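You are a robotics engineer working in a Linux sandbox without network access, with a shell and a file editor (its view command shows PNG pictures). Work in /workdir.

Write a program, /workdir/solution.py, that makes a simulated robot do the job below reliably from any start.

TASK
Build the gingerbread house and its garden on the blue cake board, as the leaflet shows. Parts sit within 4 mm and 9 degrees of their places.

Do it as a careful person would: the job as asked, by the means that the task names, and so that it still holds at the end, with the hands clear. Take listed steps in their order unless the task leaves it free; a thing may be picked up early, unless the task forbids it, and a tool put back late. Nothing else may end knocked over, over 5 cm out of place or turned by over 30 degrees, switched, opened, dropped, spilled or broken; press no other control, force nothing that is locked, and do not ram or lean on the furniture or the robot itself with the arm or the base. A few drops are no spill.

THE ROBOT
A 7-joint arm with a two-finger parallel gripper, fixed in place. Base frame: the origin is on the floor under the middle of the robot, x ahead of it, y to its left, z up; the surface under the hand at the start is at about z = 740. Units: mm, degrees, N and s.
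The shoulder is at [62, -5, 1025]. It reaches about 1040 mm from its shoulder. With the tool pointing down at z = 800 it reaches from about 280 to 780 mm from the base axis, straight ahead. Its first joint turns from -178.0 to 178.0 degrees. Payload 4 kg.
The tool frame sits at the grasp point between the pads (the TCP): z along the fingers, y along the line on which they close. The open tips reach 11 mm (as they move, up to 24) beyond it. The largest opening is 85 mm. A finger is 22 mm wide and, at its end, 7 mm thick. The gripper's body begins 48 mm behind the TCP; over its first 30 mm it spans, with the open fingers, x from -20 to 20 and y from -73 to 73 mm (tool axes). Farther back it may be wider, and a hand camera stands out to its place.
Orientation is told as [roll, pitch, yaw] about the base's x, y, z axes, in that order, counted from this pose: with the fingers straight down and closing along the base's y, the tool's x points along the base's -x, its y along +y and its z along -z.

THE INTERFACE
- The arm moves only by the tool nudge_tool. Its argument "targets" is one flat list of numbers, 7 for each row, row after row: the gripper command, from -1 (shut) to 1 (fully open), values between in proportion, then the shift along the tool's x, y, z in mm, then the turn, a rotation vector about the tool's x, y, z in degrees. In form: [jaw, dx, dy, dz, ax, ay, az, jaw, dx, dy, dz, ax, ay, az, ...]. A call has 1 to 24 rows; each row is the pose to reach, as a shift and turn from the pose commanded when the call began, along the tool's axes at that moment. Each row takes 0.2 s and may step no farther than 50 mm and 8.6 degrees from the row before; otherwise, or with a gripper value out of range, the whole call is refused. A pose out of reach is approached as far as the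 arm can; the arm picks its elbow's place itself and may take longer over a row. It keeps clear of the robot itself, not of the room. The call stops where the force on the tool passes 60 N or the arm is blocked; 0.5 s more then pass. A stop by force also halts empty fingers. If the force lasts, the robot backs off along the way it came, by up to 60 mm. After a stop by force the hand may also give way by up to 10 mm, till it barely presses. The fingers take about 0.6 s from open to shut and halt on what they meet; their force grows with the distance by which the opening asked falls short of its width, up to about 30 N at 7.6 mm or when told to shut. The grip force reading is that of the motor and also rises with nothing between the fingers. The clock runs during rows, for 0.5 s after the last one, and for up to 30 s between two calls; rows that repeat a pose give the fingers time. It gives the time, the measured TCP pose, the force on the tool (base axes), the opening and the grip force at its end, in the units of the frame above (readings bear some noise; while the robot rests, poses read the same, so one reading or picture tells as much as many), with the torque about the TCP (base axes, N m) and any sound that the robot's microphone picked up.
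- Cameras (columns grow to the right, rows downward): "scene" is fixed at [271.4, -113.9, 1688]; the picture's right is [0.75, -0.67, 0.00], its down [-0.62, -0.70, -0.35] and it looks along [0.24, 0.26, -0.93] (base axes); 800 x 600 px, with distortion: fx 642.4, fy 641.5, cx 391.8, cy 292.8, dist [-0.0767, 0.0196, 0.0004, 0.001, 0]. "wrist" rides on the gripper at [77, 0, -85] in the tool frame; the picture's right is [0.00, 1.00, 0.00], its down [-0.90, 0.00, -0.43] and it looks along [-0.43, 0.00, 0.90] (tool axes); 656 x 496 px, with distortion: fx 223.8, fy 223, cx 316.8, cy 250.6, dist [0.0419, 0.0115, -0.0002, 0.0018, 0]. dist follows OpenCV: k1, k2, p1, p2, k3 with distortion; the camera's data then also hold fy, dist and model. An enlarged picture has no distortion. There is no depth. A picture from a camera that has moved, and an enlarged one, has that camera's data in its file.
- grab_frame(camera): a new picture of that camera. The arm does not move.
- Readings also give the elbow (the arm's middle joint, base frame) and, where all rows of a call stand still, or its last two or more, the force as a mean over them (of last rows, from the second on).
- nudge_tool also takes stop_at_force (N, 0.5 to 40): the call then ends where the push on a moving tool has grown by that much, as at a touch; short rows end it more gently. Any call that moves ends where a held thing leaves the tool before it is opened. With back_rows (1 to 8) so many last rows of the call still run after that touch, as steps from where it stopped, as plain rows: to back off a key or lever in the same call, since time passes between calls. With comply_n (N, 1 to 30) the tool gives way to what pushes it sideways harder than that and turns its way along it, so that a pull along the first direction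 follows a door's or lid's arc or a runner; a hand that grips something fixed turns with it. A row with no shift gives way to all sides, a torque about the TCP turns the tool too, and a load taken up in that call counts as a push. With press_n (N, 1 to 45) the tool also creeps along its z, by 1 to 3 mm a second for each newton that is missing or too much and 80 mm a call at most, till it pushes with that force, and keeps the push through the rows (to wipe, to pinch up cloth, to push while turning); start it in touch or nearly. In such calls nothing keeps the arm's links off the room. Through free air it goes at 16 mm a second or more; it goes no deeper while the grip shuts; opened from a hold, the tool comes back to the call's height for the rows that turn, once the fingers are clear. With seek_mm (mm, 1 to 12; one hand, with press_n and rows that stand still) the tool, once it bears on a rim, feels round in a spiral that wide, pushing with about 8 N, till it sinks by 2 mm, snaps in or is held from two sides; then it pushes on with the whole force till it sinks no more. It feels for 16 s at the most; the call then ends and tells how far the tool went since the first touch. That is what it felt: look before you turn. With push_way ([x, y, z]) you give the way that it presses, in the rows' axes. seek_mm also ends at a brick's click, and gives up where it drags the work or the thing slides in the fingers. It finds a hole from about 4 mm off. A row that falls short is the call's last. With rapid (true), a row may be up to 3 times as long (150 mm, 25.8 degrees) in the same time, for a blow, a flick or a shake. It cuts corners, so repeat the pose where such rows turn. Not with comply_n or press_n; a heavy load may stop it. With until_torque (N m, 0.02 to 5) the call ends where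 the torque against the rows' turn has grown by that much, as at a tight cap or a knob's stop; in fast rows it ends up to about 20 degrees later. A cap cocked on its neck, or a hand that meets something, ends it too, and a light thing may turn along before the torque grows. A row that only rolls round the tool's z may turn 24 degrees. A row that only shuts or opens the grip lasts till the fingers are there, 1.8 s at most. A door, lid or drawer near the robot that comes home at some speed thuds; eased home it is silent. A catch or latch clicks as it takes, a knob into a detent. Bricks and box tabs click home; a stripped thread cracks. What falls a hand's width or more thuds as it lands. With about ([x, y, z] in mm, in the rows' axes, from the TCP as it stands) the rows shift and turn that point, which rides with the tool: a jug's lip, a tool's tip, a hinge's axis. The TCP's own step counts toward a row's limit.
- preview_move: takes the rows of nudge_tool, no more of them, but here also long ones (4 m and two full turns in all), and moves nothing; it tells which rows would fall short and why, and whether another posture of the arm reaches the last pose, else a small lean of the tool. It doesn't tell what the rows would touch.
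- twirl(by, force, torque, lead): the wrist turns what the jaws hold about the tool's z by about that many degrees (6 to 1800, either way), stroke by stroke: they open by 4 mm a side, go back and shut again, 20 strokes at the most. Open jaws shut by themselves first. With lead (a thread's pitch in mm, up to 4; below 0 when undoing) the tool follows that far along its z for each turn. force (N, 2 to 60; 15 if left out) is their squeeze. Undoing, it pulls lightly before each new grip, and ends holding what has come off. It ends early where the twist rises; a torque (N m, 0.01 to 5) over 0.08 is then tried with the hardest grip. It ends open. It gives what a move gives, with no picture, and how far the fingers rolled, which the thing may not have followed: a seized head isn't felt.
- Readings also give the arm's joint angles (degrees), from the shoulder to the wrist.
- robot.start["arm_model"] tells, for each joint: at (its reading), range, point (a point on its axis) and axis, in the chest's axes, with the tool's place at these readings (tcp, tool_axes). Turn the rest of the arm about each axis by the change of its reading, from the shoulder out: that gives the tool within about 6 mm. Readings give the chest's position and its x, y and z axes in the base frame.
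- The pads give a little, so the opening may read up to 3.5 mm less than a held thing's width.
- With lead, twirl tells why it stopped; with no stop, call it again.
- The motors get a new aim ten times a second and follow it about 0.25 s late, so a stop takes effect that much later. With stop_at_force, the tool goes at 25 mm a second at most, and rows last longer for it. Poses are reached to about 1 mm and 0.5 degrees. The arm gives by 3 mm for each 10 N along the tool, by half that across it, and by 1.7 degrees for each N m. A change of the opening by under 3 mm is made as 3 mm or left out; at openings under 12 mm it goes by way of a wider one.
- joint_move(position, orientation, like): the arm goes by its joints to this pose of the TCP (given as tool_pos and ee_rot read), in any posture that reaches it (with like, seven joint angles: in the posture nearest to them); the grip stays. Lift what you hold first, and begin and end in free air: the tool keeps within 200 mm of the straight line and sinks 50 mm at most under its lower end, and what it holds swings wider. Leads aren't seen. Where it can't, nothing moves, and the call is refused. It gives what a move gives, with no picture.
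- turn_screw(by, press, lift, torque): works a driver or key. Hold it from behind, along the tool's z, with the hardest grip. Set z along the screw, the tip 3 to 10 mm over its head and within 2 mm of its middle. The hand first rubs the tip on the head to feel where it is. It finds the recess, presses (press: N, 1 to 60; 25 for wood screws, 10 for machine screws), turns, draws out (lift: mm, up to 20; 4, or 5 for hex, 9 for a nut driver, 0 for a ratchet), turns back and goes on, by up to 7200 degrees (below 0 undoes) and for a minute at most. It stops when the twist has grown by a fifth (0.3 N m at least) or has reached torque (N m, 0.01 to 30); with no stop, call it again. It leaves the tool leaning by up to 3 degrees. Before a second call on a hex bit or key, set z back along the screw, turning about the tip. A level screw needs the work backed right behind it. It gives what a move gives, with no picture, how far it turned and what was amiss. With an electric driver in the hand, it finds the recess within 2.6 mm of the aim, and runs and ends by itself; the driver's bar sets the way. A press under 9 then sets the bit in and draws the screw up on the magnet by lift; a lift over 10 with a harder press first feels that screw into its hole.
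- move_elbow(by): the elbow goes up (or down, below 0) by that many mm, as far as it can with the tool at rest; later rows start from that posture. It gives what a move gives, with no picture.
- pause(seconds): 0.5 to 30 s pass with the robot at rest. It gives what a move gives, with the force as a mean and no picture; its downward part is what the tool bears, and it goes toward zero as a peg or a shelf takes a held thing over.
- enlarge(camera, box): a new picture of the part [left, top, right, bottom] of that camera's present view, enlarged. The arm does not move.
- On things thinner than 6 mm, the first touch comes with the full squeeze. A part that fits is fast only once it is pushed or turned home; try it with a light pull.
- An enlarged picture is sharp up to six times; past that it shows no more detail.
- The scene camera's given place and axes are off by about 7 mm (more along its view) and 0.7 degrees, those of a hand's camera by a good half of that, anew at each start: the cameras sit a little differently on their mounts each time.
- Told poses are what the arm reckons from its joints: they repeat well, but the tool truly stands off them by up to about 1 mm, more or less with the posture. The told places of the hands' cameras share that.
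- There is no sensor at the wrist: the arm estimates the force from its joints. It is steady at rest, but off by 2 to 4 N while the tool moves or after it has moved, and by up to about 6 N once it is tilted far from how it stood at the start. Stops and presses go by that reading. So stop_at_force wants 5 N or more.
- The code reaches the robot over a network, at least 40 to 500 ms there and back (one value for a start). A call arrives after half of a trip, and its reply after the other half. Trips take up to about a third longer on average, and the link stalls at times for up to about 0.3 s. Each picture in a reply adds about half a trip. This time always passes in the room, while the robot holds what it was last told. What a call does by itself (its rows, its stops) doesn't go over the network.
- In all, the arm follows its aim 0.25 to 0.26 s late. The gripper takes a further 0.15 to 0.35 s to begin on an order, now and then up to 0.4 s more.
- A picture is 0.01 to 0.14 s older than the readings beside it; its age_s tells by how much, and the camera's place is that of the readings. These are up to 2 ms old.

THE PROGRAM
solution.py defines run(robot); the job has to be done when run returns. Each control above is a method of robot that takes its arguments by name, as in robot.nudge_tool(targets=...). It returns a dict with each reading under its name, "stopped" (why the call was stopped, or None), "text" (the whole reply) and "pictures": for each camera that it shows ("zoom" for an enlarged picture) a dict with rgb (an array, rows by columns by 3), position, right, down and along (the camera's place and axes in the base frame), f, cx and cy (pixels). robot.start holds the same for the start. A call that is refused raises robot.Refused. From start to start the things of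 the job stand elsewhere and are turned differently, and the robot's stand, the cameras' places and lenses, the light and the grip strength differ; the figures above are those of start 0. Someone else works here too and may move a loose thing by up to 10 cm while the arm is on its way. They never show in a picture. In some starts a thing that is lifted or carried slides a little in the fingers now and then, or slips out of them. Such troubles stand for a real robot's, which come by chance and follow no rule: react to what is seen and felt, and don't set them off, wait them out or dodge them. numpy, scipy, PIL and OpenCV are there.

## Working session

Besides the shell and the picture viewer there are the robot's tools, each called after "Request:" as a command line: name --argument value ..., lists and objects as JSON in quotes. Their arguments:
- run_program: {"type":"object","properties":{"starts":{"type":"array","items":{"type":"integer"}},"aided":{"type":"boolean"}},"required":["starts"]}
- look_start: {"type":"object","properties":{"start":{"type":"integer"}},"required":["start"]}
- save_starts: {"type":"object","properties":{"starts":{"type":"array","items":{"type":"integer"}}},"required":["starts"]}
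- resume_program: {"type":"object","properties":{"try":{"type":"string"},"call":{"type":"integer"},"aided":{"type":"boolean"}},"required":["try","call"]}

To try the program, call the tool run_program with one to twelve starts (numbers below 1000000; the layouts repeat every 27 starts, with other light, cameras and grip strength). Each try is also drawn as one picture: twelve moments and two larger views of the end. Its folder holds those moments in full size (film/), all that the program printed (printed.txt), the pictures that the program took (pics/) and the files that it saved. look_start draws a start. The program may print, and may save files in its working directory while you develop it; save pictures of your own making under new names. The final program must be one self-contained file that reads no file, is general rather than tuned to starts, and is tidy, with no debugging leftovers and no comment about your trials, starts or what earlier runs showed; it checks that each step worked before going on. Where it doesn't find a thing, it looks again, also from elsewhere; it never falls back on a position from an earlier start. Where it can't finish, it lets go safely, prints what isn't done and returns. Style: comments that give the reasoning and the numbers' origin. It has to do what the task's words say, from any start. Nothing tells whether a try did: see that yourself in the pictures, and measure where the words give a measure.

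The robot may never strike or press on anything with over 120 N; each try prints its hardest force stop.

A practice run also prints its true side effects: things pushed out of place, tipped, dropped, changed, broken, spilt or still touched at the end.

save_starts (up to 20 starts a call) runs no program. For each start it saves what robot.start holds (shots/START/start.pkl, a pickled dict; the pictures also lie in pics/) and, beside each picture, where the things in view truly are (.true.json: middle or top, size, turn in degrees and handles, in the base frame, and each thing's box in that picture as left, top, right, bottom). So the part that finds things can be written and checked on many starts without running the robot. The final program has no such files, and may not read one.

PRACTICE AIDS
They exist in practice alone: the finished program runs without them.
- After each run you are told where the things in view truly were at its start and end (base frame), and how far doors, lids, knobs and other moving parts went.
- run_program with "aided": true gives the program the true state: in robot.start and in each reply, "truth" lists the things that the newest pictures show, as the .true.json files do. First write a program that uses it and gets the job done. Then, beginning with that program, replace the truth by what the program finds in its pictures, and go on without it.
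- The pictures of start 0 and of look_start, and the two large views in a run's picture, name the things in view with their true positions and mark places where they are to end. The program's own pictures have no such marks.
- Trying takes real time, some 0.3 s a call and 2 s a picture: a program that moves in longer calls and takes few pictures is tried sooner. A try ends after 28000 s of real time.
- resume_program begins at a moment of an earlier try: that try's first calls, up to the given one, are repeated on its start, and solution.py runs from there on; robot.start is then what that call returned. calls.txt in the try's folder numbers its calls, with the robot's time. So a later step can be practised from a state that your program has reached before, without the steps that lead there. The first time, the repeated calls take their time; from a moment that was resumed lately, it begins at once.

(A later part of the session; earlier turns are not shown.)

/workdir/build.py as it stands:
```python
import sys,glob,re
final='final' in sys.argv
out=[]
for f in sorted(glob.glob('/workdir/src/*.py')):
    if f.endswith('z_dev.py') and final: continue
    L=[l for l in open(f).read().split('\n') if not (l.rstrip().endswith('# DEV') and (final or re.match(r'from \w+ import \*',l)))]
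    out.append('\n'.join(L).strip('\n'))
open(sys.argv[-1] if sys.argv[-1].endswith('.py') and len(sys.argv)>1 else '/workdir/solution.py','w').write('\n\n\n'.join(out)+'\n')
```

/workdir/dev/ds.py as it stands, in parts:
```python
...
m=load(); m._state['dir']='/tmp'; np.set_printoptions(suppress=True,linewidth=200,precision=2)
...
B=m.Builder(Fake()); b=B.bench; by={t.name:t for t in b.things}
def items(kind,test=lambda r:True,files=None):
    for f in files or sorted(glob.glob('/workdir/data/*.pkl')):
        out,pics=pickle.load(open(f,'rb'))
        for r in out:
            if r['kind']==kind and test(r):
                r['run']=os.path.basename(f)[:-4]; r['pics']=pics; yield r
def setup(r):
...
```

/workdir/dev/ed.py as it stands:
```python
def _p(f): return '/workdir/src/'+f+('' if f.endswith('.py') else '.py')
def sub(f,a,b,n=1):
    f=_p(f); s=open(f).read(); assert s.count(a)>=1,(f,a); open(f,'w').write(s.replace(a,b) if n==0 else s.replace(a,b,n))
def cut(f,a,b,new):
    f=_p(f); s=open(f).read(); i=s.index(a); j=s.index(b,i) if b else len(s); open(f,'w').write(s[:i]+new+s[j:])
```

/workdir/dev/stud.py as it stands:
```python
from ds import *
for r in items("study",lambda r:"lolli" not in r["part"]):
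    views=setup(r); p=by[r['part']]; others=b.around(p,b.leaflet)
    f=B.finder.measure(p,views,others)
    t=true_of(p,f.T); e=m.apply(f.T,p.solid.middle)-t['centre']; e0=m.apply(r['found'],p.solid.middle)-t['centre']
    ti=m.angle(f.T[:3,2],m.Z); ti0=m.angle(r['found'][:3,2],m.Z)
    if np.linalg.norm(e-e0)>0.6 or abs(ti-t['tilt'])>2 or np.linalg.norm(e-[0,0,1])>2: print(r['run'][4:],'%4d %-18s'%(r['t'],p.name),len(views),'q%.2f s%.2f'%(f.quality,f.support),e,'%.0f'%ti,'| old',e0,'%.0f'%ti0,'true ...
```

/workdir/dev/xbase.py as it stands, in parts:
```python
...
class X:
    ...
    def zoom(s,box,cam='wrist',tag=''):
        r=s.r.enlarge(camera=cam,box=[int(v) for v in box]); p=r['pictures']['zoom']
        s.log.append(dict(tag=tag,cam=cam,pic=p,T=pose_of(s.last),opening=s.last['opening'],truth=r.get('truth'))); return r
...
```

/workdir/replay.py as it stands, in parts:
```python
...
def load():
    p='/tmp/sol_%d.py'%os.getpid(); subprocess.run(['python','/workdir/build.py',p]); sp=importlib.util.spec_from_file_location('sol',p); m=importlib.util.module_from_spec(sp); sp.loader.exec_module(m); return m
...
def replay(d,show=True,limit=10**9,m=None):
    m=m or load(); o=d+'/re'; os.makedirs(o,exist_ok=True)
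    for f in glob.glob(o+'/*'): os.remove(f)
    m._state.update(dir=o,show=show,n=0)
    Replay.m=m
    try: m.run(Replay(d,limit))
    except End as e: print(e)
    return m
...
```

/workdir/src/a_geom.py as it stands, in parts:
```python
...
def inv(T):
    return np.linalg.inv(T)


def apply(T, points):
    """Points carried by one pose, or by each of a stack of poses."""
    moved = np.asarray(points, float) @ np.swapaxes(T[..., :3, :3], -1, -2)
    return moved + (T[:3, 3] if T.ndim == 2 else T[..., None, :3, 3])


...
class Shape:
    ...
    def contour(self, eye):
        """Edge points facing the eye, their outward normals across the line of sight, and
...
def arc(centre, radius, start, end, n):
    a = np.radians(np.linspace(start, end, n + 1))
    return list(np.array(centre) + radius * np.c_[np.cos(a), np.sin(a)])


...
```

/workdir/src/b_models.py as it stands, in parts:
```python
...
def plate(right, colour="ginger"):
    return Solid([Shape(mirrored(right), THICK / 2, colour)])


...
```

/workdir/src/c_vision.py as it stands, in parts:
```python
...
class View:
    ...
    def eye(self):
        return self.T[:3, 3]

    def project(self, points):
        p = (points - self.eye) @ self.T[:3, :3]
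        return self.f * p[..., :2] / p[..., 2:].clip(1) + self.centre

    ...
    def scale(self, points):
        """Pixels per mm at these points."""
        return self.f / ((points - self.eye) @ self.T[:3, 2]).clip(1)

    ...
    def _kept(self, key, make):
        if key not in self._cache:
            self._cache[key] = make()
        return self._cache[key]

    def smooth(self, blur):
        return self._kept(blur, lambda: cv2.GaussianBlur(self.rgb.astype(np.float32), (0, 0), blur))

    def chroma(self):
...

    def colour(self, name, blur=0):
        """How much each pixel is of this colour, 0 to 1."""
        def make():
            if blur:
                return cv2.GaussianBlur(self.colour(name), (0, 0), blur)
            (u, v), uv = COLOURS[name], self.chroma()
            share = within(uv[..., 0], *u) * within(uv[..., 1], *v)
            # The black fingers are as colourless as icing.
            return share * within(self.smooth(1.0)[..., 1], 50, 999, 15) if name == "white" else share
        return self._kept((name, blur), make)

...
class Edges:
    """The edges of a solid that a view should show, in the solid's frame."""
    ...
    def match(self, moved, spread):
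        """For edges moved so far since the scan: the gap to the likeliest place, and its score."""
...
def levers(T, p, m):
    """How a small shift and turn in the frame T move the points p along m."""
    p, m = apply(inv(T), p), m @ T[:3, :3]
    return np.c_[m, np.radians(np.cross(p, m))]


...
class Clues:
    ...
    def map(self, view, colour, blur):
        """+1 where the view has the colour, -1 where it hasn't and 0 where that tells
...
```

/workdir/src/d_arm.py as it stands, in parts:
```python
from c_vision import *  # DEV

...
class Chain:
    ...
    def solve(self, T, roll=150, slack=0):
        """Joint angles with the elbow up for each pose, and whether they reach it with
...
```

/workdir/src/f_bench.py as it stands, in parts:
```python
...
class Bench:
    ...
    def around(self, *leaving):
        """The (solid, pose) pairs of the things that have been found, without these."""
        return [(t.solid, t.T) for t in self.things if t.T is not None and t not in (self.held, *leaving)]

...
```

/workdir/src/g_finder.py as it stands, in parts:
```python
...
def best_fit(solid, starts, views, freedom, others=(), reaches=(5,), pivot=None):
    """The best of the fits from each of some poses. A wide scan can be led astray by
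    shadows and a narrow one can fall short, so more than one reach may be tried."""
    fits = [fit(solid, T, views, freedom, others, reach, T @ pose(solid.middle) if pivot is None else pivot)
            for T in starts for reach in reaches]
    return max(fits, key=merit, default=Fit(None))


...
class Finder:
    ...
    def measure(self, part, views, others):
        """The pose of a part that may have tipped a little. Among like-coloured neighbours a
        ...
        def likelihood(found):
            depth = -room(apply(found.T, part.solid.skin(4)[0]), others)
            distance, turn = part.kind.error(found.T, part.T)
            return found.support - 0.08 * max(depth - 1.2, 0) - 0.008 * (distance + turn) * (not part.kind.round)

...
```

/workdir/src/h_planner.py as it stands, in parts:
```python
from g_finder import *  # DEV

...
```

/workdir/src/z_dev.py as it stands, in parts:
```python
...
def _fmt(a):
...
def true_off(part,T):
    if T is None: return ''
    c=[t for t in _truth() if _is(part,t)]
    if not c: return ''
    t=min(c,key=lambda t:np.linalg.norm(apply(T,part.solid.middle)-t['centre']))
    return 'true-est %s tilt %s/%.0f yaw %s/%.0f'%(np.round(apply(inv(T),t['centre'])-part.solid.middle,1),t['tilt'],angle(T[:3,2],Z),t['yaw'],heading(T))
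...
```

```bash
cd /workdir/dev && cat > stud2.py <<'E'
from ds import *
import cv2
run,t0=sys.argv[1],float(sys.argv[2])
r=min(items('study',lambda r:True,['/workdir/data/%s.pkl'%run]),key=lambda r:abs(r['t']-t0))
views=setup(r); p=by[r['part']]; others=b.around(p,b.leaflet)
f=B.finder.measure(p,views,others); g=m.best_fit(p.solid,[p.T],views,(3,3,3,6,6,6),others,(2,5))
print(m._fmt(f),m.true_off(p,f.T)); print(m._fmt(g),m.true_off(p,g.T))
out=[]
for F in (f,g):
  for v in views:
    im=np.ascontiguousarray((255*(v.rgb[...,::-1]/255)**.75).astype(np.uint8)); e=m.Edges(p.solid,F.T,v,others)
    uv=v.project(m.apply(F.T,e.p)); c=v.project(m.apply(F.T,p.solid.middle)); h=int(p.solid.radius*v.scale(m.apply(F.T,p.solid.middle))*1.05)
    k=400/(2*h); M=np.array([[k,0,200-k*c[0]],[0,k,200-k*c[1]]]); im=cv2.warpAffine(im,M,(400,400),flags=cv2.INTER_CUBIC)
    for x,pl in zip(uv,e.plain): cv2.circle(im,tuple(int(a) for a in np.round((M@np.r_[x,1])*8)),8,(0,255,0) if pl else (255,255,0),-1,cv2.LINE_AA,3)
    out.append(im)
n=len(views); cv2.imwrite('/tmp/s.png',np.vstack([np.hstack(out[:n]),np.hstack(out[n:])]))
E
python stud2.py 024_start3 260; cp /tmp/s.png /tmp/s1.png; python stud2.py 024_start0 619
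```

```text
q0.87/0.00 s0.62 n118 at [360.4 511.1 750.6] ypr [44.6  0.  -0.7] true-est [-0.3 -3.1  3.3] tilt 0/1 yaw -136.0/45
q0.65/0.44 s0.51 n149 at [361.2 509.2 754.4] ypr [44.5  0.   0.3] true-est [ 0.4 -0.5 -0.4] tilt 0/0 yaw -136.0/45
q1.00/1.00 s0.83 n142 at [579.3 161.5 859.9] ypr [94.3  0.4  0.2] true-est [ 0.4 -0.6 -3.1] tilt 0/0 yaw 94.0/94
q1.00/1.00 s0.82 n142 at [579.3 161.5 859.8] ypr [94.3  0.4  0.3] true-est [ 0.4 -0.7 -3.1] tilt 0/0 yaw 94.0/94
```

View /tmp/s1.png

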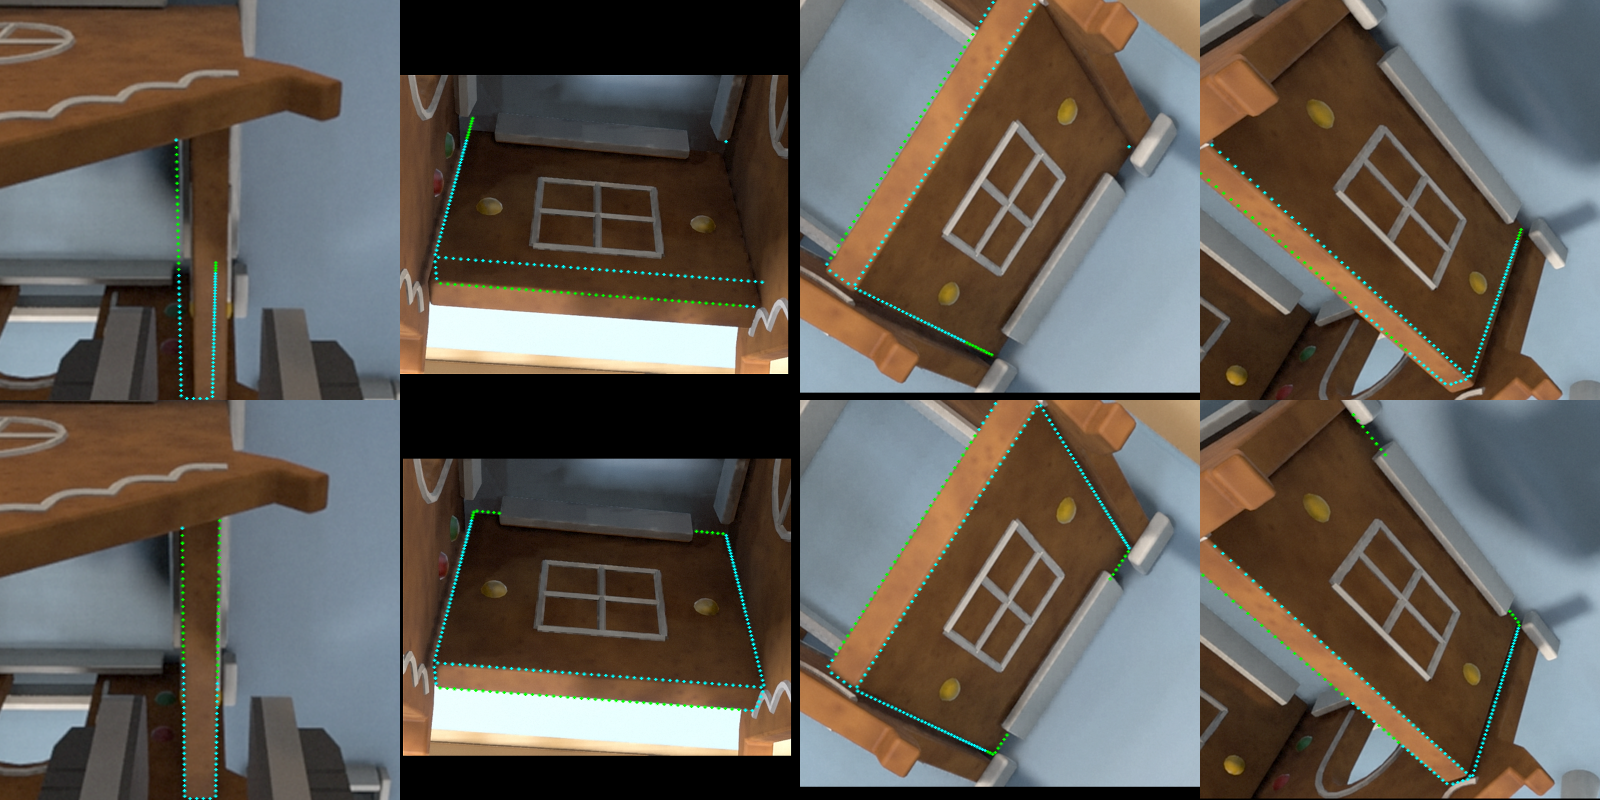

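View /tmp/s.png

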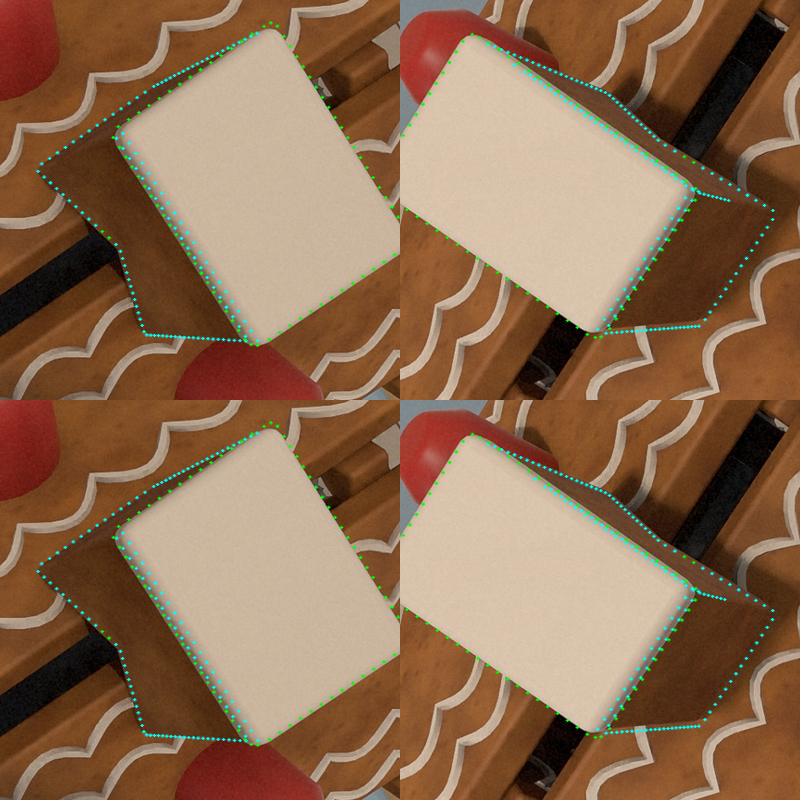

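```bash
cd /workdir && python - <<'E'
import sys; sys.path.insert(0,'/workdir/dev')
from ed import *
sub('g_finder','''            return found.support - 0.08 * max(depth - 1.2, 0) - 0.008 * (distance + turn) * (not part.kind.round)''','''            moved = 0 if part.kind.round else distance + turn
            return found.support + 0.1 * found.weakest - 0.2 * max(depth - 1.3, 0) - 0.008 * moved''')
E
(cd dev; python stud.py); python build.py && python -m pyflakes solution.py; rm -rf bak/src_025; cp -r src bak/src_025
```

```text
start0  368 chimney            2 q1.00 s0.80 [-2.14  0.28  1.87] 0 | old [-2.15  0.33  1.81] 0 true 0
start0  619 chimney            2 q1.00 s0.83 [-0.61 -0.39  3.13] 0 | old [-0.61 -0.37  3.08] 0 true 0
start2  756 figure             2 q0.80 s0.41 [-0.82  0.33 -0.66] 11 | old [ 2.7   0.89 -1.59] 3 true 11
start3  260 right side piece   4 q0.87 s0.62 [-1.88  2.4  -3.36] 1 | old [-0.63  0.08  0.37] 0 true 0
start3  594 figure             2 q0.80 s0.46 [-0.33 -1.05 -1.79] 12 | old [-0.18 -0.98 -1.97] 11 true 11
start3  603 figure             2 q0.70 s0.37 [-0.31 -1.17 -1.73] 12 | old [-0.31 -1.18 -1.74] 12 true 11
start3  631 figure             2 q0.76 s0.43 [ 0.38 -1.02 -0.81] 0 | old [ 0.34 -1.05 -0.79] 0 true 0
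python3.13: No module named pyflakes
```

Request:
run_program --starts '[29,30,27,49,32,34]' --aided true

```text
start 29: the simulator could not run this start; take another

start 30: the program ran to its end; ended at 956 s after 460 calls; force stops 0; side effects: none; picture: runs/025_start30/film.png
truly, at the start (base frame, mm): blue cake board middle [293.0, 503.0, 754.0], turned -46.0 degrees; gingerbread window gable middle [161.0, 723.0, 803.0], turned -44.0 degrees; gingerbread door gable middle [192.0, 755.0, 803.0], turned -44.0 degrees; gingerbread side piece middle [3.0, 562.0, 781.0], turned -44.0 degrees; gingerbread side piece middle [35.0, 594.0, 781.0], turned -44.0 degrees; gingerbread roof piece middle [421.0, 325.0, 762.0], turned 45.0 degrees; gingerbread roof piece middle [486.0, 390.0, 762.0], turned 45.0 degrees; gingerbread chimney middle [542.0, 445.0, 768.0], turned -45.0 degrees; forked tree half middle [98.0, 659.0, 783.0], turned -44.0 degrees; pointed tree half middle [129.0, 691.0, 793.0], turned -44.0 degrees; gingerbread figure middle [66.0, 626.0, 783.0], turned -44.0 degrees; red lollipop middle [574.0, 411.0, 784.0], turned -45.0 degrees; yellow lollipop middle [511.0, 478.0, 784.0], turned -45.0 degrees; gingerbread fence middle [347.0, 251.0, 766.0], turned -45.0 degrees; gingerbread fence middle [377.0, 281.0, 766.0], turned -45.0 degrees; slotted holder middle [98.0, 659.0, 749.0], turned -44.0 degrees
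truly, at the end (base frame, mm): blue cake board middle [293.0, 503.0, 754.0], turned -46.0 degrees; gingerbread window gable middle [358.0, 567.0, 807.0], turned -45.0 degrees; gingerbread door gable middle [303.0, 512.0, 807.0], turned 134.0 degrees; gingerbread roof piece middle [305.0, 567.0, 847.0], turned 135.0 degrees; gingerbread roof piece middle [356.0, 513.0, 847.0], turned 135.0 degrees; gingerbread chimney middle [330.0, 540.0, 875.0], turned 135.0 degrees; forked tree half middle [209.0, 543.0, 787.0], turned 134.0 degrees; pointed tree half middle [209.0, 543.0, 797.0], turned -136.0 degrees; gingerbread figure middle [329.0, 423.0, 787.0], turned -46.0 degrees; red lollipop middle [236.0, 481.0, 788.0], turned -1.0 degrees; yellow lollipop middle [268.0, 445.0, 788.0], turned -31.0 degrees; gingerbread fence middle [172.0, 486.0, 770.0], turned 134.0 degrees; gingerbread fence middle [273.0, 383.0, 770.0], turned 134.0 degrees; slotted holder middle [98.0, 659.0, 749.0], turned -44.0 degrees
right roof: the fingers didn't close on it
All parts are in their places.

start 27: the simulator could not run this start; take another

start 49: the simulator could not run this start; take another

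start 32: the program ran to its end; ended at 702 s after 327 calls; force stops 0; side effects: none; picture: runs/025_start32/film.png
truly, at the start (base frame, mm): blue cake board middle [399.0, 557.0, 754.0], turned 129.0 degrees; gingerbread window gable middle [251.0, 737.0, 803.0], turned -46.0 degrees; gingerbread door gable middle [284.0, 768.0, 803.0], turned -46.0 degrees; gingerbread side piece middle [89.0, 581.0, 781.0], turned -46.0 degrees; gingerbread side piece middle [121.0, 612.0, 781.0], turned -46.0 degrees; gingerbread roof piece middle [492.0, 325.0, 762.0], turned 45.0 degrees; gingerbread roof piece middle [557.0, 390.0, 762.0], turned 45.0 degrees; gingerbread chimney middle [628.0, 489.0, 758.0], turned -51.0 degrees; forked tree half middle [186.0, 674.0, 783.0], turned -46.0 degrees; pointed tree half middle [219.0, 705.0, 793.0], turned -46.0 degrees; gingerbread figure middle [154.0, 643.0, 783.0], turned -46.0 degrees; red lollipop middle [645.0, 411.0, 784.0], turned -45.0 degrees; yellow lollipop middle [599.0, 452.0, 757.0], turned -53.0 degrees; gingerbread fence middle [418.0, 251.0, 766.0], turned -45.0 degrees; gingerbread fence middle [448.0, 281.0, 766.0], turned -45.0 degrees; dolly peg middle [35.0, 672.0, 747.0], turned -40.0 degrees
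truly, at the end (base frame, mm): blue cake board middle [399.0, 557.0, 754.0], turned 129.0 degrees; gingerbread window gable middle [329.0, 500.0, 807.0], turned -51.0 degrees; gingerbread door gable middle [389.0, 549.0, 807.0], turned -51.0 degrees; gingerbread side piece middle [387.0, 491.0, 785.0], turned -141.0 degrees; gingerbread side piece middle [332.0, 559.0, 785.0], turned -141.0 degrees; gingerbread roof piece middle [382.0, 495.0, 847.0], turned 129.0 degrees; gingerbread roof piece middle [336.0, 553.0, 847.0], turned 129.0 degrees; gingerbread chimney middle [359.0, 524.0, 875.0], turned -51.0 degrees; forked tree half middle [479.0, 509.0, 787.0], turned -51.0 degrees; pointed tree half middle [480.0, 509.0, 797.0], turned -141.0 degrees; gingerbread figure middle [372.0, 640.0, 787.0], turned -51.0 degrees; red lollipop middle [460.0, 577.0, 788.0], turned -36.0 degrees; yellow lollipop middle [432.0, 613.0, 788.0], turned -129.0 degrees; gingerbread fence middle [521.0, 563.0, 770.0], turned 129.0 degrees; gingerbread fence middle [430.0, 675.0, 770.0], turned 129.0 degrees; peg block middle [537.0, 142.0, 760.0], turned -45.0 degrees
All parts are in their places.

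start 34: the simulator could not run this start; take another
```

```bash
cd /workdir; ls runs | tail -8; free -m; for r in 025_start30 025_start32; do echo == $r; grep -E "left|SETBACK|MOVED|slid|plan" runs/$r/log.txt | grep -v -E "confirm|study|   arm" | cut -c1-150; done
```

```text
024_start3
024_start44
025_start27
025_start29
025_start30
025_start32
025_start34
025_start49
               total        used        free      shared  buff/cache   available
Mem:            3984         326        3682          13         195        3658
Swap:              0           0           0
== 025_start30
[75/116] plan window gable 0.36 board w 7.00 tilts 14.95 14.96
[110/117] MOVED gingerbread window gable [358.0, 567.0, 807.0] -46.00 0 pic 15
[114/119] left 0.97 0.23 TRUE [-0.5  0.2  0. ] tilt 0
[114/119] plan door gable 1.17 board w 7.00 tilts 30.04 30.00
[153/120] MOVED gingerbread door gable [301.0, 513.0, 810.0] -46.00 4 pic 20
[158/122] left 3.96 4.20 TRUE [-1.6 -0.3  3. ] tilt 4
[168/124] plan door gable 0.03 board w 7.00 tilts 4.13 0.00
[208/127] left 3.84 4.25 TRUE [-2.3  0.4  4. ] tilt 4
[216/129] plan door gable 0.15 board w 7.00 tilts 4.22 0.00
[268/131] MOVED gingerbread door gable [303.0, 512.0, 807.0] 134.00 0 pic 34
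[272/132] left 0.92 0.32 TRUE [0.5 0.4 0. ] tilt 0
[272/132] plan left side piece 0.00 board w 7.00 tilts 0.12 0.00
[318/134] MOVED gingerbread side piece [301.0, 572.0, 785.0] -136.00 0 pic 39
[322/135] left 1.67 0.30 TRUE [0.1 1.8 0. ] tilt 0
[322/136] plan right side piece 0.00 board w 7.00 tilts 0.18 0.00
[370/137] MOVED gingerbread side piece [362.0, 509.0, 785.0] -136.00 0 pic 44
[378/138] left 1.29 0.74 TRUE [-0.1  1.6  0. ] tilt 0
[378/141] plan left roof 2.21 board w 17.70 tilts 15.51 25.95
[423/143] MOVED gingerbread roof piece [305.0, 567.0, 847.0] 134.00 38 pic 49
[426/145] left 1.12 0.65 TRUE [-0.6  1.2 -0.2] tilt 38
[426/146] plan right roof 1.21 board w 17.70 tilts 0.39 38.00
[451/146] SETBACK right roof the fingers didn't close on it
[458/146] MOVED gingerbread roof piece [438.0, 361.0, 762.0] 50.00 0 pic 52
[478/154] plan right roof 1.21 board w 17.70 tilts 0.08 38.00
[514/156] MOVED gingerbread roof piece [356.0, 513.0, 847.0] 135.00 38 pic 60
[518/158] left 1.50 0.81 TRUE [-0.   0.1 -0.2] tilt 38
[518/158] plan chimney 0.05 board w 22 tilts 0.36 0.00
[568/160] MOVED gingerbread chimney [330.0, 540.0, 875.0] 135.00 0 pic 65
[573/161] left 1.38 0.84 TRUE [-0.7  0.3  0.2] tilt 0
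[573/161] plan forked tree half 0.17 board w 7.00 tilts 0.25 0.00
[612/162] MOVED forked tree half [208.0, 544.0, 790.0] -46.00 7 pic 70
[620/164] left 3.73 7.18 TRUE [-0.7 -0.3  3. ] tilt 7
[633/166] plan forked tree half 0.23 board w 7.00 tilts 7.26 0.00
[678/167] MOVED forked tree half [209.0, 543.0, 787.0] 134.00 0 pic 77
[686/169] left 0.84 0.44 TRUE [ 0.8 -0.3  0. ] tilt 0
[686/169] plan pointed tree half 1.19 board w 7.00 tilts 15.07 15.00
[731/170] MOVED pointed tree half [209.0, 543.0, 797.0] -136.00 0 pic 82
[739/172] left 2.01 0.37 TRUE [ 0.7 -0.2  0. ] tilt 0
[739/173] plan red lollipop 0.00 board w 22 tilts 2.55 0.00
[767/174] MOVED red lollipop [236.0, 481.0, 788.0] -1.00 4 pic 87
[770/175] left 0.79 3.43 TRUE [-0.   1.8  0.5] tilt 4
[770/177] plan yellow lollipop 0.35 board w 22.60 tilts 14.40 20.00
[797/178] MOVED yellow lollipop [268.0, 445.0, 788.0] -31.00 1 pic 92
[801/179] left 0.61 0.87 TRUE [ 0.1 -0.4  0.5] tilt 1
[801/179] plan figure 0.02 board w 7.00 tilts 0.13 0.00
[834/180] MOVED gingerbread figure [329.0, 423.0, 787.0] -46.00 0 pic 97
[839/181] left 1.44 1.04 TRUE [ 0.4  0.  -0.7] tilt 0
[839/181] plan left fence 0.15 board w 7.00 tilts 0.86 0.00
[889/182] MOVED gingerbread fence [172.0, 486.0, 770.0] 134.00 0 pic 102
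[895/184] left 0.77 0.29 TRUE [-0.3 -0.5 -0.6] tilt 0
[895/184] plan right fence 0.14 board w 7.00 tilts 0.08 0.00
[941/185] MOVED gingerbread fence [273.0, 383.0, 770.0] 134.00 0 pic 107
[944/186] left 1.00 0.21 TRUE [ 0.  -0.1 -0.6] tilt 0
== 025_start32
[71/123] plan window gable 1.19 board w 7.00 tilts 30.03 30.01
[104/124] MOVED gingerbread window gable [329.0, 500.0, 807.0] -51.00 0 pic 15
[109/126] left 1.01 0.37 TRUE [-0.1 -0.7  0. ] tilt 0
[109/126] plan door gable 3.35 board w 7.00 tilts 45.07 45.00
[148/127] MOVED gingerbread door gable [389.0, 549.0, 807.0] -51.00 0 pic 20
[153/129] left 0.62 0.21 TRUE [ 0.1 -0.2  0. ] tilt 0
[153/129] plan left side piece 0.00 board w 7.00 tilts 0.75 0.00
[198/130] MOVED gingerbread side piece [387.0, 491.0, 785.0] -141.00 0 pic 25
[204/131] left 0.34 0.34 TRUE [ 0.3 -1.1  0. ] tilt 0
[204/132] plan right side piece 0.00 board w 7.00 tilts 0.05 0.00
[246/133] MOVED gingerbread side piece [332.0, 559.0, 785.0] -141.00 0 pic 30
[250/134] left 1.50 1.01 TRUE [-0.2 -1.2  0. ] tilt 0
[250/135] plan left roof 1.21 board w 17.70 tilts 0.44 38.00
[284/137] MOVED gingerbread roof piece [382.0, 495.0, 847.0] 129.00 38 pic 35
[287/139] left 1.85 0.58 TRUE [-0.5  0.3 -0.2] tilt 38
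[287/141] plan right roof 2.08 board w 17.70 tilts 14.63 25.95
[323/143] MOVED gingerbread roof piece [336.0, 554.0, 847.0] 129.00 38 pic 40
[326/145] left 0.88 0.65 TRUE [ 0.5 -1.2 -0.2] tilt 38
[342/146] plan chimney 2.64 board w 32 tilts 19.68 20.00
[370/148] MOVED gingerbread chimney [359.0, 524.0, 875.0] -51.00 0 pic 47
[372/149] left 1.97 1.02 TRUE [-0.4 -0.1  0.2] tilt 0
[372/149] plan forked tree half 0.38 board w 7.00 tilts 0.05 0.00
[405/150] MOVED forked tree half [479.0, 510.0, 787.0] -51.00 0 pic 52
[408/151] left 0.63 0.27 TRUE [ 1.1 -0.6  0. ] tilt 0
[408/152] plan pointed tree half 1.23 board w 7.00 tilts 15.06 15.00
[442/153] MOVED pointed tree half [480.0, 509.0, 797.0] -141.00 0 pic 57
[449/154] left 0.79 0.92 TRUE [-0.3 -0.6  0. ] tilt 0
[449/156] plan red lollipop 0.42 board w 22.55 tilts 19.16 20.00
[478/157] MOVED red lollipop [460.0, 577.0, 788.0] -36.00 3 pic 62
[486/158] left 0.94 3.51 TRUE [ 1.1 -2.   0.5] tilt 3
[498/165] plan yellow lollipop 6.88 board w 22.00 tilts 45.09 35.00
[534/166] MOVED yellow lollipop [432.0, 613.0, 788.0] -129.00 6 pic 69
[538/167] left 1.33 5.01 TRUE [-1.3 -2.9  0.5] tilt 6
[538/167] plan figure 0.27 board w 7.00 tilts 15.05 15.00
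[571/168] MOVED gingerbread figure [372.0, 640.0, 787.0] -51.00 0 pic 74
[579/170] left 2.09 0.21 TRUE [-0.5 -1.4 -0.7] tilt 0
[579/170] plan left fence 2.51 board w 7.00 tilts 14.93 15.00
[623/171] MOVED gingerbread fence [521.0, 563.0, 770.0] 129.00 0 pic 79
[628/172] left 0.74 0.56 TRUE [-0.  -0.7 -0.6] tilt 0
[628/174] plan right fence 6.10 board w 7.00 tilts 29.96 30.00
[682/175] MOVED gingerbread fence [430.0, 675.0, 770.0] 129.00 0 pic 84
[688/176] left 0.73 0.60 TRUE [ 0.1 -0.4 -0.6] tilt 0
```

View /workdir/runs/025_start32/film.png

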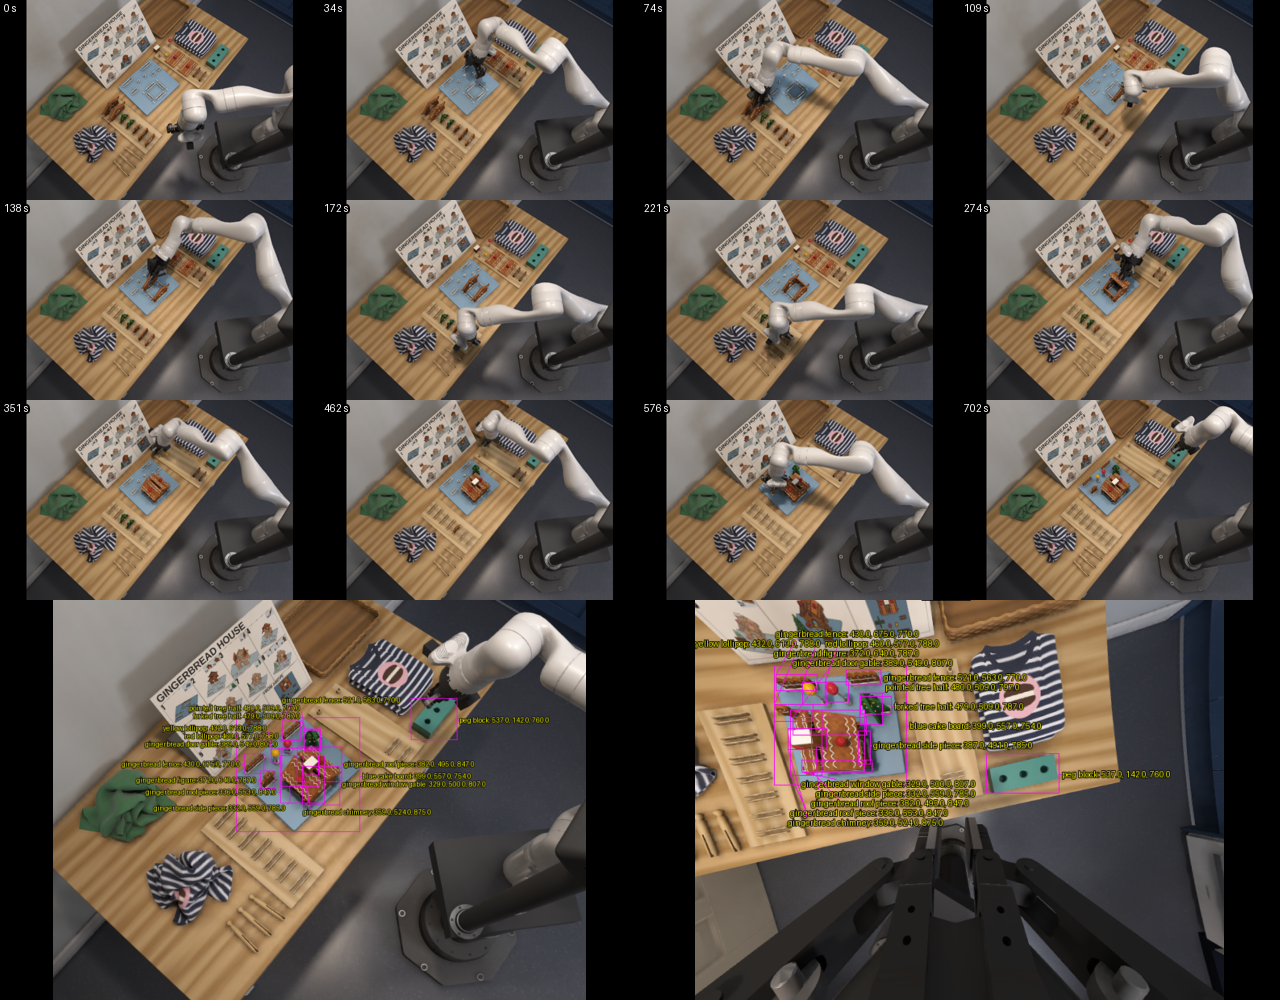

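```bash
cd /workdir && for r in 025_start27 025_start29 025_start34 025_start49; do echo == $r; ls runs/$r; ls runs/$r/pics 2>/dev/null | wc -l; tail -3 runs/$r/log.txt 2>/dev/null | cut -c1-200; done; grep -v "   arm" runs/025_start30/log.txt | head -50 | cut -c1-140; df -h /workdir | tail -1; du -sh runs
```

```text
== 025_start27
log.txt
pics
printed.txt
solution.py
tape.txt
22
[54/13] calibrated q0.90/0.83 s0.68 n12684 at [527.5 158.8 754. ] ypr [-85.7  -0.   -0.1] [ 0. -0. -0. -0.  0. -0.]
[61/14]    arm [346.5, 404.2, 913.8] [0.1, 0.3, 120.2] o85.1 g0.1 F[1.0, -1.0, -2.0] q[71, 34, 26, 89, -16, 62, -101]   [-0.02  0.06  0.67 -0.1   0.3  -0.2 ]
[64/14]    arm [590.1, 418.5, 903.5] [0.2, -0.1, 99.9] o85.1 g0.0 F[-0.4, -0.3, -0.5] q[45, 60, 27, 36, -24, 87, -110]   [ 0.15  0.34  0.62 -0.2  -0.1   0.1 ]
== 025_start29
log.txt
pics
printed.txt
solution.py
tape.txt
26
[72/17]    arm [623.0, -22.4, 902.3] [0.0, 0.1, 80.0] o85.0 g0.1 F[0.2, 0.8, -1.1] q[9, 42, 22, 74, -15, 67, -87]   [-0.01 -0.41  0.22 -0.    0.1   0.  ]
[72/22] flat holder q0.81/0.74 s0.56 n4045 at [512.8 -18.9 750.2] ypr [-0.2  0.   0. ]
[72/22] confirm window gable q0.99/0.98 s0.88 n273 at [604.  437.3 749.4] ypr [89.8 -0.  -0.2]
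== 025_start34
log.txt
pics
printed.txt
solution.py
tape.txt
22
[52/13] calibrated q0.90/0.87 s0.65 n12342 at [263.  485.2 753.9] ypr [-143.5   -0.     0. ] [ 0.  0. -0.  0. -0.  0.]
[59/14]    arm [283.7, 663.8, 888.5] [0.1, 20.1, -39.7] o85.3 g0.1 F[-1.7, 1.6, -0.8] q[55, 61, -25, 42, 2, 74, 73]   [-0.56  0.07  0.25  0.    0.1  -0.28]
[62/14]    arm [84.4, 558.5, 913.1] [0.1, 0.0, -20.2] o85.3 g0.0 F[-2.3, 2.0, 0.0] q[77, 42, -20, 73, 14, 68, 62]   [ 0.07 -0.11  0.2  -0.1  -0.    0.2 ]
== 025_start49
log.txt
pics
printed.txt
solution.py
tape.txt
26
[67/17] slotted holder q0.79/0.71 s0.58 n3523 at [504.2 398.2 750.1] ypr [ 0.5 -0.  -0. ]
[76/18]    arm [587.9, 91.0, 883.9] [-0.1, 20.2, 100.0] o85.0 g0.0 F[0.9, 1.5, 0.4] q[30, 42, 17, 81, 10, 62, -103]   [-0.07  0.26 -0.07  0.1   0.2  -0.  ]
[80/18]    arm [622.8, -69.4, 910.1] [-0.2, -0.1, 79.9] o85.0 g0.1 F[-0.7, 2.1, -0.6] q[0, 41, 13, 72, -9, 67, -86]   [ 0.24  0.19  0.46  0.2  -0.1   0.1 ]
[13/5] board q0.91/0.85 s0.70 n5687 at [295.2 501.9 754.4] ypr [-46.3   0.    0. ]
[13/7] slotted holder q0.80/0.63 s0.58 n1699 at [101.4 658.8 750.3] ypr [45. -0.  0.]
[13/8] flat holder q0.84/0.80 s0.63 n2040 at [447.6 346.9 750.2] ypr [44.3  0.   0. ]
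[50/10] calibrated q0.98/0.93 s0.91 n1435 at [293.6 502.4 754.1] ypr [-45.8  -0.    0. ] [-2.05 -1.36  4.96 -0.11  0.31 -0.45]
[50/10] calibrated q0.98/0.93 s0.91 n1439 at [293.6 502.4 754.1] ypr [-45.7  -0.    0. ] [-0.03 -0.05  0.01 -0.    0.01 -0.02]
[50/11] calibrated q0.89/0.87 s0.68 n12480 at [293.6 502.3 754. ] ypr [-45.7  -0.    0. ] [ 0.14 -0.13 -0.2  -0.04 -0.03  0.01]
[50/13] calibrated q0.89/0.87 s0.68 n12479 at [293.6 502.3 754. ] ypr [-45.7  -0.    0. ] [ 0. -0. -0. -0. -0.  0.]
[64/17] slotted holder q0.79/0.69 s0.59 n3270 at [ 98.9 658.1 750.3] ypr [45.6 -0.   0. ]
[75/23] flat holder q0.80/0.73 s0.61 n4289 at [447.1 349.2 750.3] ypr [44.9  0.   0. ]
[75/23] confirm window gable q0.97/0.90 s0.85 n361 at [162.2 722.8 750.1] ypr [135.4   0.1  -0.2]
[75/23] confirm door gable q0.88/0.76 s0.76 n316 at [193.5 754.9 750.2] ypr [135.5  -0.   -0.1]
[75/24] confirm left side piece q0.92/0.77 s0.78 n292 at [  4.2 561.6 749.8] ypr [135.4  -0.1   0.1]
[75/24] confirm right side piece q0.94/0.86 s0.75 n280 at [ 36.  593.9 749.8] ypr [135.4  -0.   -0.2]
[75/112] confirm left roof q0.97/0.93 s0.74 n1098 at [422.2 324.4 749.4] ypr [45.  -0.4 -0.4]
[75/113] confirm right roof q0.96/0.91 s0.79 n1172 at [487.5 389.5 749.5] ypr [44.9 -0.1 -0.4]
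[75/114] confirm chimney q0.88/0.81 s0.69 n540 at [542.6 444.6 750. ] ypr [134.9  -0.    0.2]
[75/114] confirm forked tree half q0.93/0.84 s0.71 n372 at [ 99.  658.2 749.9] ypr [135.7  -0.   -0.1]
[75/114] confirm pointed tree half q0.95/0.85 s0.71 n371 at [130.5 690.3 749.9] ypr [135.7  -0.1   0. ]
[75/114] confirm red lollipop q0.93/0.85 s0.71 n368 at [575.9 409.3 807.1] ypr [44.9 -1.   2.2]
[75/115] confirm yellow lollipop q0.91/0.86 s0.45 n301 at [512.9 478.2 807.2] ypr [44.9  4.2  1.4]
[75/115] confirm figure q0.85/0.71 s0.54 n338 at [ 67.4 626.1 749.1] ypr [135.5   0.    0.2]
[75/115] confirm left fence q0.99/0.99 s0.82 n350 at [347.5 249.9 750.1] ypr [134.9   0.    0.6]
[75/116] confirm right fence q0.98/0.94 s0.83 n294 at [377.6 279.9 750.1] ypr [135.   0.  -0.]
[75/116] plan window gable 0.36 board w 7.00 tilts 14.95 14.96
[80/116] confirm window gable q1.00/1.00 s0.81 n103 at [162.1 722.3 750.1] ypr [135.6   0.   -0.2]
[80/116] take true-est [ 1.2  0.1 -0.1] tilt 0/0 yaw -44.0/136
[87/116] pinch 7.00 0.10 7.10 0.10
[90/116] pinch 7.00 0.40 7.10 0.80
[93/116] pinch 7.00 0.55 7.10 1.90
[96/116] pinch 7.00 0.70 6.90 3.20
[100/116] hold q1.00/1.00 s0.74 n78 [ 0.03 -0.38  0.46  0.05 -0.14 -0.01] true-est [ 2.   0.1 -0.1] tilt 0/0 yaw -46.0/134
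[100/117] board q0.86/0.80 s0.62 n1553 at [293.7 502.  753.9] ypr [-45.7  -0.1   0. ]
[103/117] hold q1.00/1.00 s0.74 n79 [ 0.02 -0.35  0.41  0.04 -0.16  0.02] true-est [ 1.5  0.1 -0.5] tilt 0/0 yaw -46.0/134
[103/117] board q0.92/0.89 s0.63 n1533 at [293.5 502.2 753.9] ypr [-45.8  -0.   -0. ]
[103/117] off by 0.43 0.17
[106/117] seated 0.88 0.20
[110/117] MOVED gingerbread window gable [358.0, 567.0, 807.0] -46.00 0 pic 15
[114/118] board q0.95/0.92 s0.64 n1648 at [293.8 502.2 753.9] ypr [-45.8  -0.    0. ]
[114/118] board q0.94/0.89 s0.73 n208 at [293.7 502.6 754. ] ypr [-45.7   0.   -0. ]
[114/119] study window gable q1.00/0.97 s0.86 n259 at [358.8 566.8 754.2] ypr [134.2   0.   -0.2] true-est [ 0.7  0.3 -0.2] tilt 0/0 yaw -46
[114/119] left 0.97 0.23 TRUE [-0.5  0.2  0. ] tilt 0
[114/119] plan door gable 1.17 board w 7.00 tilts 30.04 30.00
[119/119] confirm door gable q1.00/1.00 s0.87 n126 at [193.7 754.3 750.1] ypr [135.6  -0.   -0. ]
[119/119] take true-est [ 1.8  0.7 -0.1] tilt 0/0 yaw -44.0/136
[126/119] pinch 7.00 0.10 7.60 0.00
[128/119] pinch 7.00 0.40 7.10 0.10
[131/119] pinch 7.00 0.55 7.10 0.50
[134/119] pinch 7.00 0.70 7.10 2.10
[137/119] pinch 7.00 0.85 6.90 2.70
[143/119] hold q1.00/1.00 s0.77 n75 [-0.28 -0.43 -0.17 -0.01  0.15  0.14] true-est [2.  0.1 0.8] tilt 0/0 yaw -46.0/134
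/dev/vda        252G  3.2G   78G   4% /
1.3G	runs
```

```bash
cd /workdir && cat > dev/mem.py <<'E'
import sys; sys.path.insert(0,'/workdir')
from replay import *
import resource
m=load(); L=m.log; last=[0]
def log(*a):
    r=resource.getrusage(resource.RUSAGE_SELF).ru_maxrss/1024
    if r>last[0]+25: print('%.0f MB'%r,m._state['t'],a[:2] if isinstance(a[1],str) else a[0]); last[0]=r
    L(*a)
m.log=log
replay(sys.argv[1],show=False,m=m,limit=int(sys.argv[2]))
E
python dev/mem.py runs/025_start32 60; python -c "
import cv2,glob; print(cv2.imread(sorted(glob.glob('/workdir/runs/025_start32/pics/*zoom.png'))[3]).shape)"
```

```text
87 MB 0    arm
119 MB 1.4    arm
267 MB 13.4 board
303 MB 13.4 flat holder
403 MB 47.2    arm
509 MB 58.9 slotted holder
785 MB 70.7 flat holder
limit
(502, 656, 3)
```

```bash
cd /workdir && python dev/dumpviews.py runs/025_start30; python dev/dumpviews.py runs/025_start32; mkdir -p data/old; mv data/024_* data/old/; python - <<'E'
import sys; sys.path.insert(0,'/workdir/dev')
from ed import *
sub('c_vision','''    def smooth(self, blur):
        return self._kept(blur, lambda: cv2.GaussianBlur(self.rgb.astype(np.float32), (0, 0), blur))
''','''    @lru_cache(maxsize=12)
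    def smooth(self, blur):
        return cv2.GaussianBlur(self.rgb.astype(np.float32), (0, 0), blur)
''')
sub('c_vision','''    def colour(self, name, blur=0):''','''    def colour(self, name):''')
sub('c_vision','''            if blur:
                return cv2.GaussianBlur(self.colour(name), (0, 0), blur)
''','')
sub('c_vision','self._kept((name, blur), make)','self._kept(name, make)')
sub('c_vision','''            if blur:
                self.maps[key] = cv2''','''            if blur:
                # Only one smoothing is needed at a time, and the maps are large.
                self.maps = {k: kept for k, kept in self.maps.items() if k[2] in (0, blur)}
                self.maps[key] = cv2''')
E
grep -n "colour(" src/*.py | grep -v def; python dev/mem.py runs/025_start32 60
cat > dev/partopt.py <<'E'
from ds import *
from scipy.spatial import cKDTree
name=sys.argv[1]
data=[]
for kind in ('study','confirm'):
  for r in items(kind,lambda r:name in r['part']):
    vs=setup(r); p=by[r['part']]; data.append([vs,r.get('found',p.T),b.around(p,b.leaflet),p])
print(len(data))
p=data[0][3]; sh=p.solid.shapes[0]; R=[tuple(x) for x in sh.outline if x[0]>-1e-6]
import itertools
R={'window':m.GABLE,'forked':m.TIERS+[(9.8,66),(6.1,66),(4.25,62),(4.25,34.5),(0,34.5)],'pointed':[(0,35.7),(4.25,35.7),(4.25,4),(6.1,0)]+m.TIERS+[(0.3,86)],'side':[(34.5,0),(34.5,62)],
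   'fence':[(32.1,0),(32.1,26.4),(24.1,33.2),(16,26.4),(8,33.2),(0,26.4)],'figure':[(0,19),(5,0),(18.9,0),(18.9,11),(11.1,29),(11.1,36.3)]+m.arc((20.3,41.2),4.8,-90,90,6)+[(5,47.5)]+m.arc((0,56.8),10.6,-50,90,8)}[name]
R=np.array(R,float); keys=[(i,j) for i in range(len(R)) for j in (0,1) if abs(R[i,j])>1e-3]
mk=lambda R:m.plate([tuple(x) for x in R],sh.colour)
for it in range(4):
    s=mk(R); alt=[]
    for k in keys: Q=R.copy(); Q[k]+=0.02; alt.append(mk(Q))
    H=np.zeros((len(keys),)*2); g=np.zeros(len(keys)); su=[]
    for d in data:
        vs,T,o,_=d; f=m.best_fit(s,[T],vs,(2,2,1,2,2,2),o,(1.2,3)); d[1]=T=f.T; su.append(f.support); JJ=[];NN=[];W=[];G=[]
        for n,v in enumerate(vs):
            e=m.Edges(s,T,v,o)
            if len(e.p)<4: continue
            e.measure(T,1.5); gap,sc_=e.match(np.zeros(len(e.p)),0.7); eye=m.apply(m.inv(T),v.eye); J=[]
            for a in alt:
                q=np.concatenate([x.contour(eye)[0] for x in a.shapes]); dd,i=cKDTree(q).query(e.p); J.append(np.where(dd<0.06,np.sum((q[i]-e.p)*e.m,1)/0.02,0))
            JJ.append(np.transpose(J)); W.append(e.weight*sc_/(0.2**2+e.pixel**2)/(1+(gap/0.7)**2)**2); G.append(gap)
            wb=np.zeros((len(gap),3*len(vs))); wb[:,3*n:3*n+3]=e.m
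            NN.append(np.c_[m.levers(T,m.apply(T,e.p),e.m@T[:3,:3].T),e.rim,wb])
        J,N,w,gap=map(np.concatenate,(JJ,NN,W,G)); A=(N.T*w)@N+np.diag(1/np.array([2,2,1,2,2,2,.1]+[.3]*3*len(vs))**2); Bm=(N.T*w)@J
        K=np.linalg.solve(A,Bm); H+=(J.T*w)@J-Bm.T@K; g+=(J.T*w)@gap-K.T@((N.T*w)@gap)
    st=np.linalg.solve(H+np.eye(len(keys))*20,g)
    for k,x in zip(keys,st): R[k]+=1.3*x
    print('%.3f'%np.mean(su),end=' ')
print(name,[(round(x,2),round(z,2)) for x,z in R.tolist()])
E
cd dev; for n in window forked pointed side fence figure; do python partopt.py $n; done
```

```text
src/c_vision.py:182:            inside[i] = sample(view.colour(name), uv[:, i]).mean(0)
src/c_vision.py:329:                share = view.colour(colour) * free
src/g_finder.py:55:    blue = sample(view.colour("blue") * light, uv)
87 MB 0    arm
120 MB 1.4    arm
258 MB 13.4 board
356 MB 47.2    arm
388 MB 58.9    arm
462 MB 70.7 flat holder
limit
0
0
0
0
0
0Traceback (most recent call last):
  File "/workdir/dev/dumpviews.py", line 28, in <module>
    replay(d,show=False,m=m)
    ~~~~~~^^^^^^^^^^^^^^^^^^
  File "/workdir/replay.py", line 45, in replay
    try: m.run(Replay(d,limit))
         ~~~~~^^^^^^^^^^^^^^^^^
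  File "/tmp/sol_21689.py", line 2197, in run
    builder.build()
    ~~~~~~~~~~~~~^^
  File "/tmp/sol_21689.py", line 2157, in build
    self.survey()
    ~~~~~~~~~~~^^
  File "/tmp/sol_21689.py", line 2147, in survey
    return self.finder.survey()
           ~~~~~~~~~~~~~~~~~~^^
  File "/tmp/sol_21689.py", line 1578, in survey
    if self.find_board(views, spot, 350):
       ~~~~~~~~~~~~~~~^^^^^^^^^^^^^^^^^^
  File "/tmp/sol_21689.py", line 1553, in find_board
    found = best_fit(BOARD, starts, views, ON_TABLE, reaches=[10])
TypeError: bf2() got an unexpected keyword argument 'reaches'. Did you mean 'reach'?
Traceback (most recent call last):
  File "/workdir/dev/dumpviews.py", line 28, in <module>
    replay(d,show=False,m=m)
    ~~~~~~^^^^^^^^^^^^^^^^^^
  File "/workdir/replay.py", line 45, in replay
    try: m.run(Replay(d,limit))
         ~~~~~^^^^^^^^^^^^^^^^^
  File "/tmp/sol_21694.py", line 2197, in run
    builder.build()
    ~~~~~~~~~~~~~^^
  File "/tmp/sol_21694.py", line 2157, in build
    self.survey()
    ~~~~~~~~~~~^^
  File "/tmp/sol_21694.py", line 2147, in survey
    return self.finder.survey()
           ~~~~~~~~~~~~~~~~~~^^
  File "/tmp/sol_21694.py", line 1578, in survey
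    if self.find_board(views, spot, 350):
       ~~~~~~~~~~~~~~~^^^^^^^^^^^^^^^^^^
  File "/tmp/sol_21694.py", line 1553, in find_board
    found = best_fit(BOARD, starts, views, ON_TABLE, reaches=[10])
TypeError: bf2() got an unexpected keyword argument 'reaches'. Did you mean 'reach'?
Traceback (most recent call last):
  File "/workdir/dev/partopt.py", line 9, in <module>
    p=data[0][3]; sh=p.solid.shapes[0]; R=[tuple(x) for x in sh.outline if x[0]>-1e-6]
      ~~~~^^^
IndexError: list index out of range
Traceback (most recent call last):
  File "/workdir/dev/partopt.py", line 9, in <module>
    p=data[0][3]; sh=p.solid.shapes[0]; R=[tuple(x) for x in sh.outline if x[0]>-1e-6]
      ~~~~^^^
IndexError: list index out of range
Traceback (most recent call last):
  File "/workdir/dev/partopt.py", line 9, in <module>
    p=data[0][3]; sh=p.solid.shapes[0]; R=[tuple(x) for x in sh.outline if x[0]>-1e-6]
      ~~~~^^^
IndexError: list index out of range
Traceback (most recent call last):
  File "/workdir/dev/partopt.py", line 9, in <module>
    p=data[0][3]; sh=p.solid.shapes[0]; R=[tuple(x) for x in sh.outline if x[0]>-1e-6]
      ~~~~^^^
IndexError: list index out of range
Traceback (most recent call last):
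  File "/workdir/dev/partopt.py", line 9, in <module>
    p=data[0][3]; sh=p.solid.shapes[0]; R=[tuple(x) for x in sh.outline if x[0]>-1e-6]
      ~~~~^^^
IndexError: list index out of range
Traceback (most recent call last):
  File "/workdir/dev/partopt.py", line 9, in <module>
    p=data[0][3]; sh=p.solid.shapes[0]; R=[tuple(x) for x in sh.outline if x[0]>-1e-6]
      ~~~~^^^
IndexError: list index out of range
```

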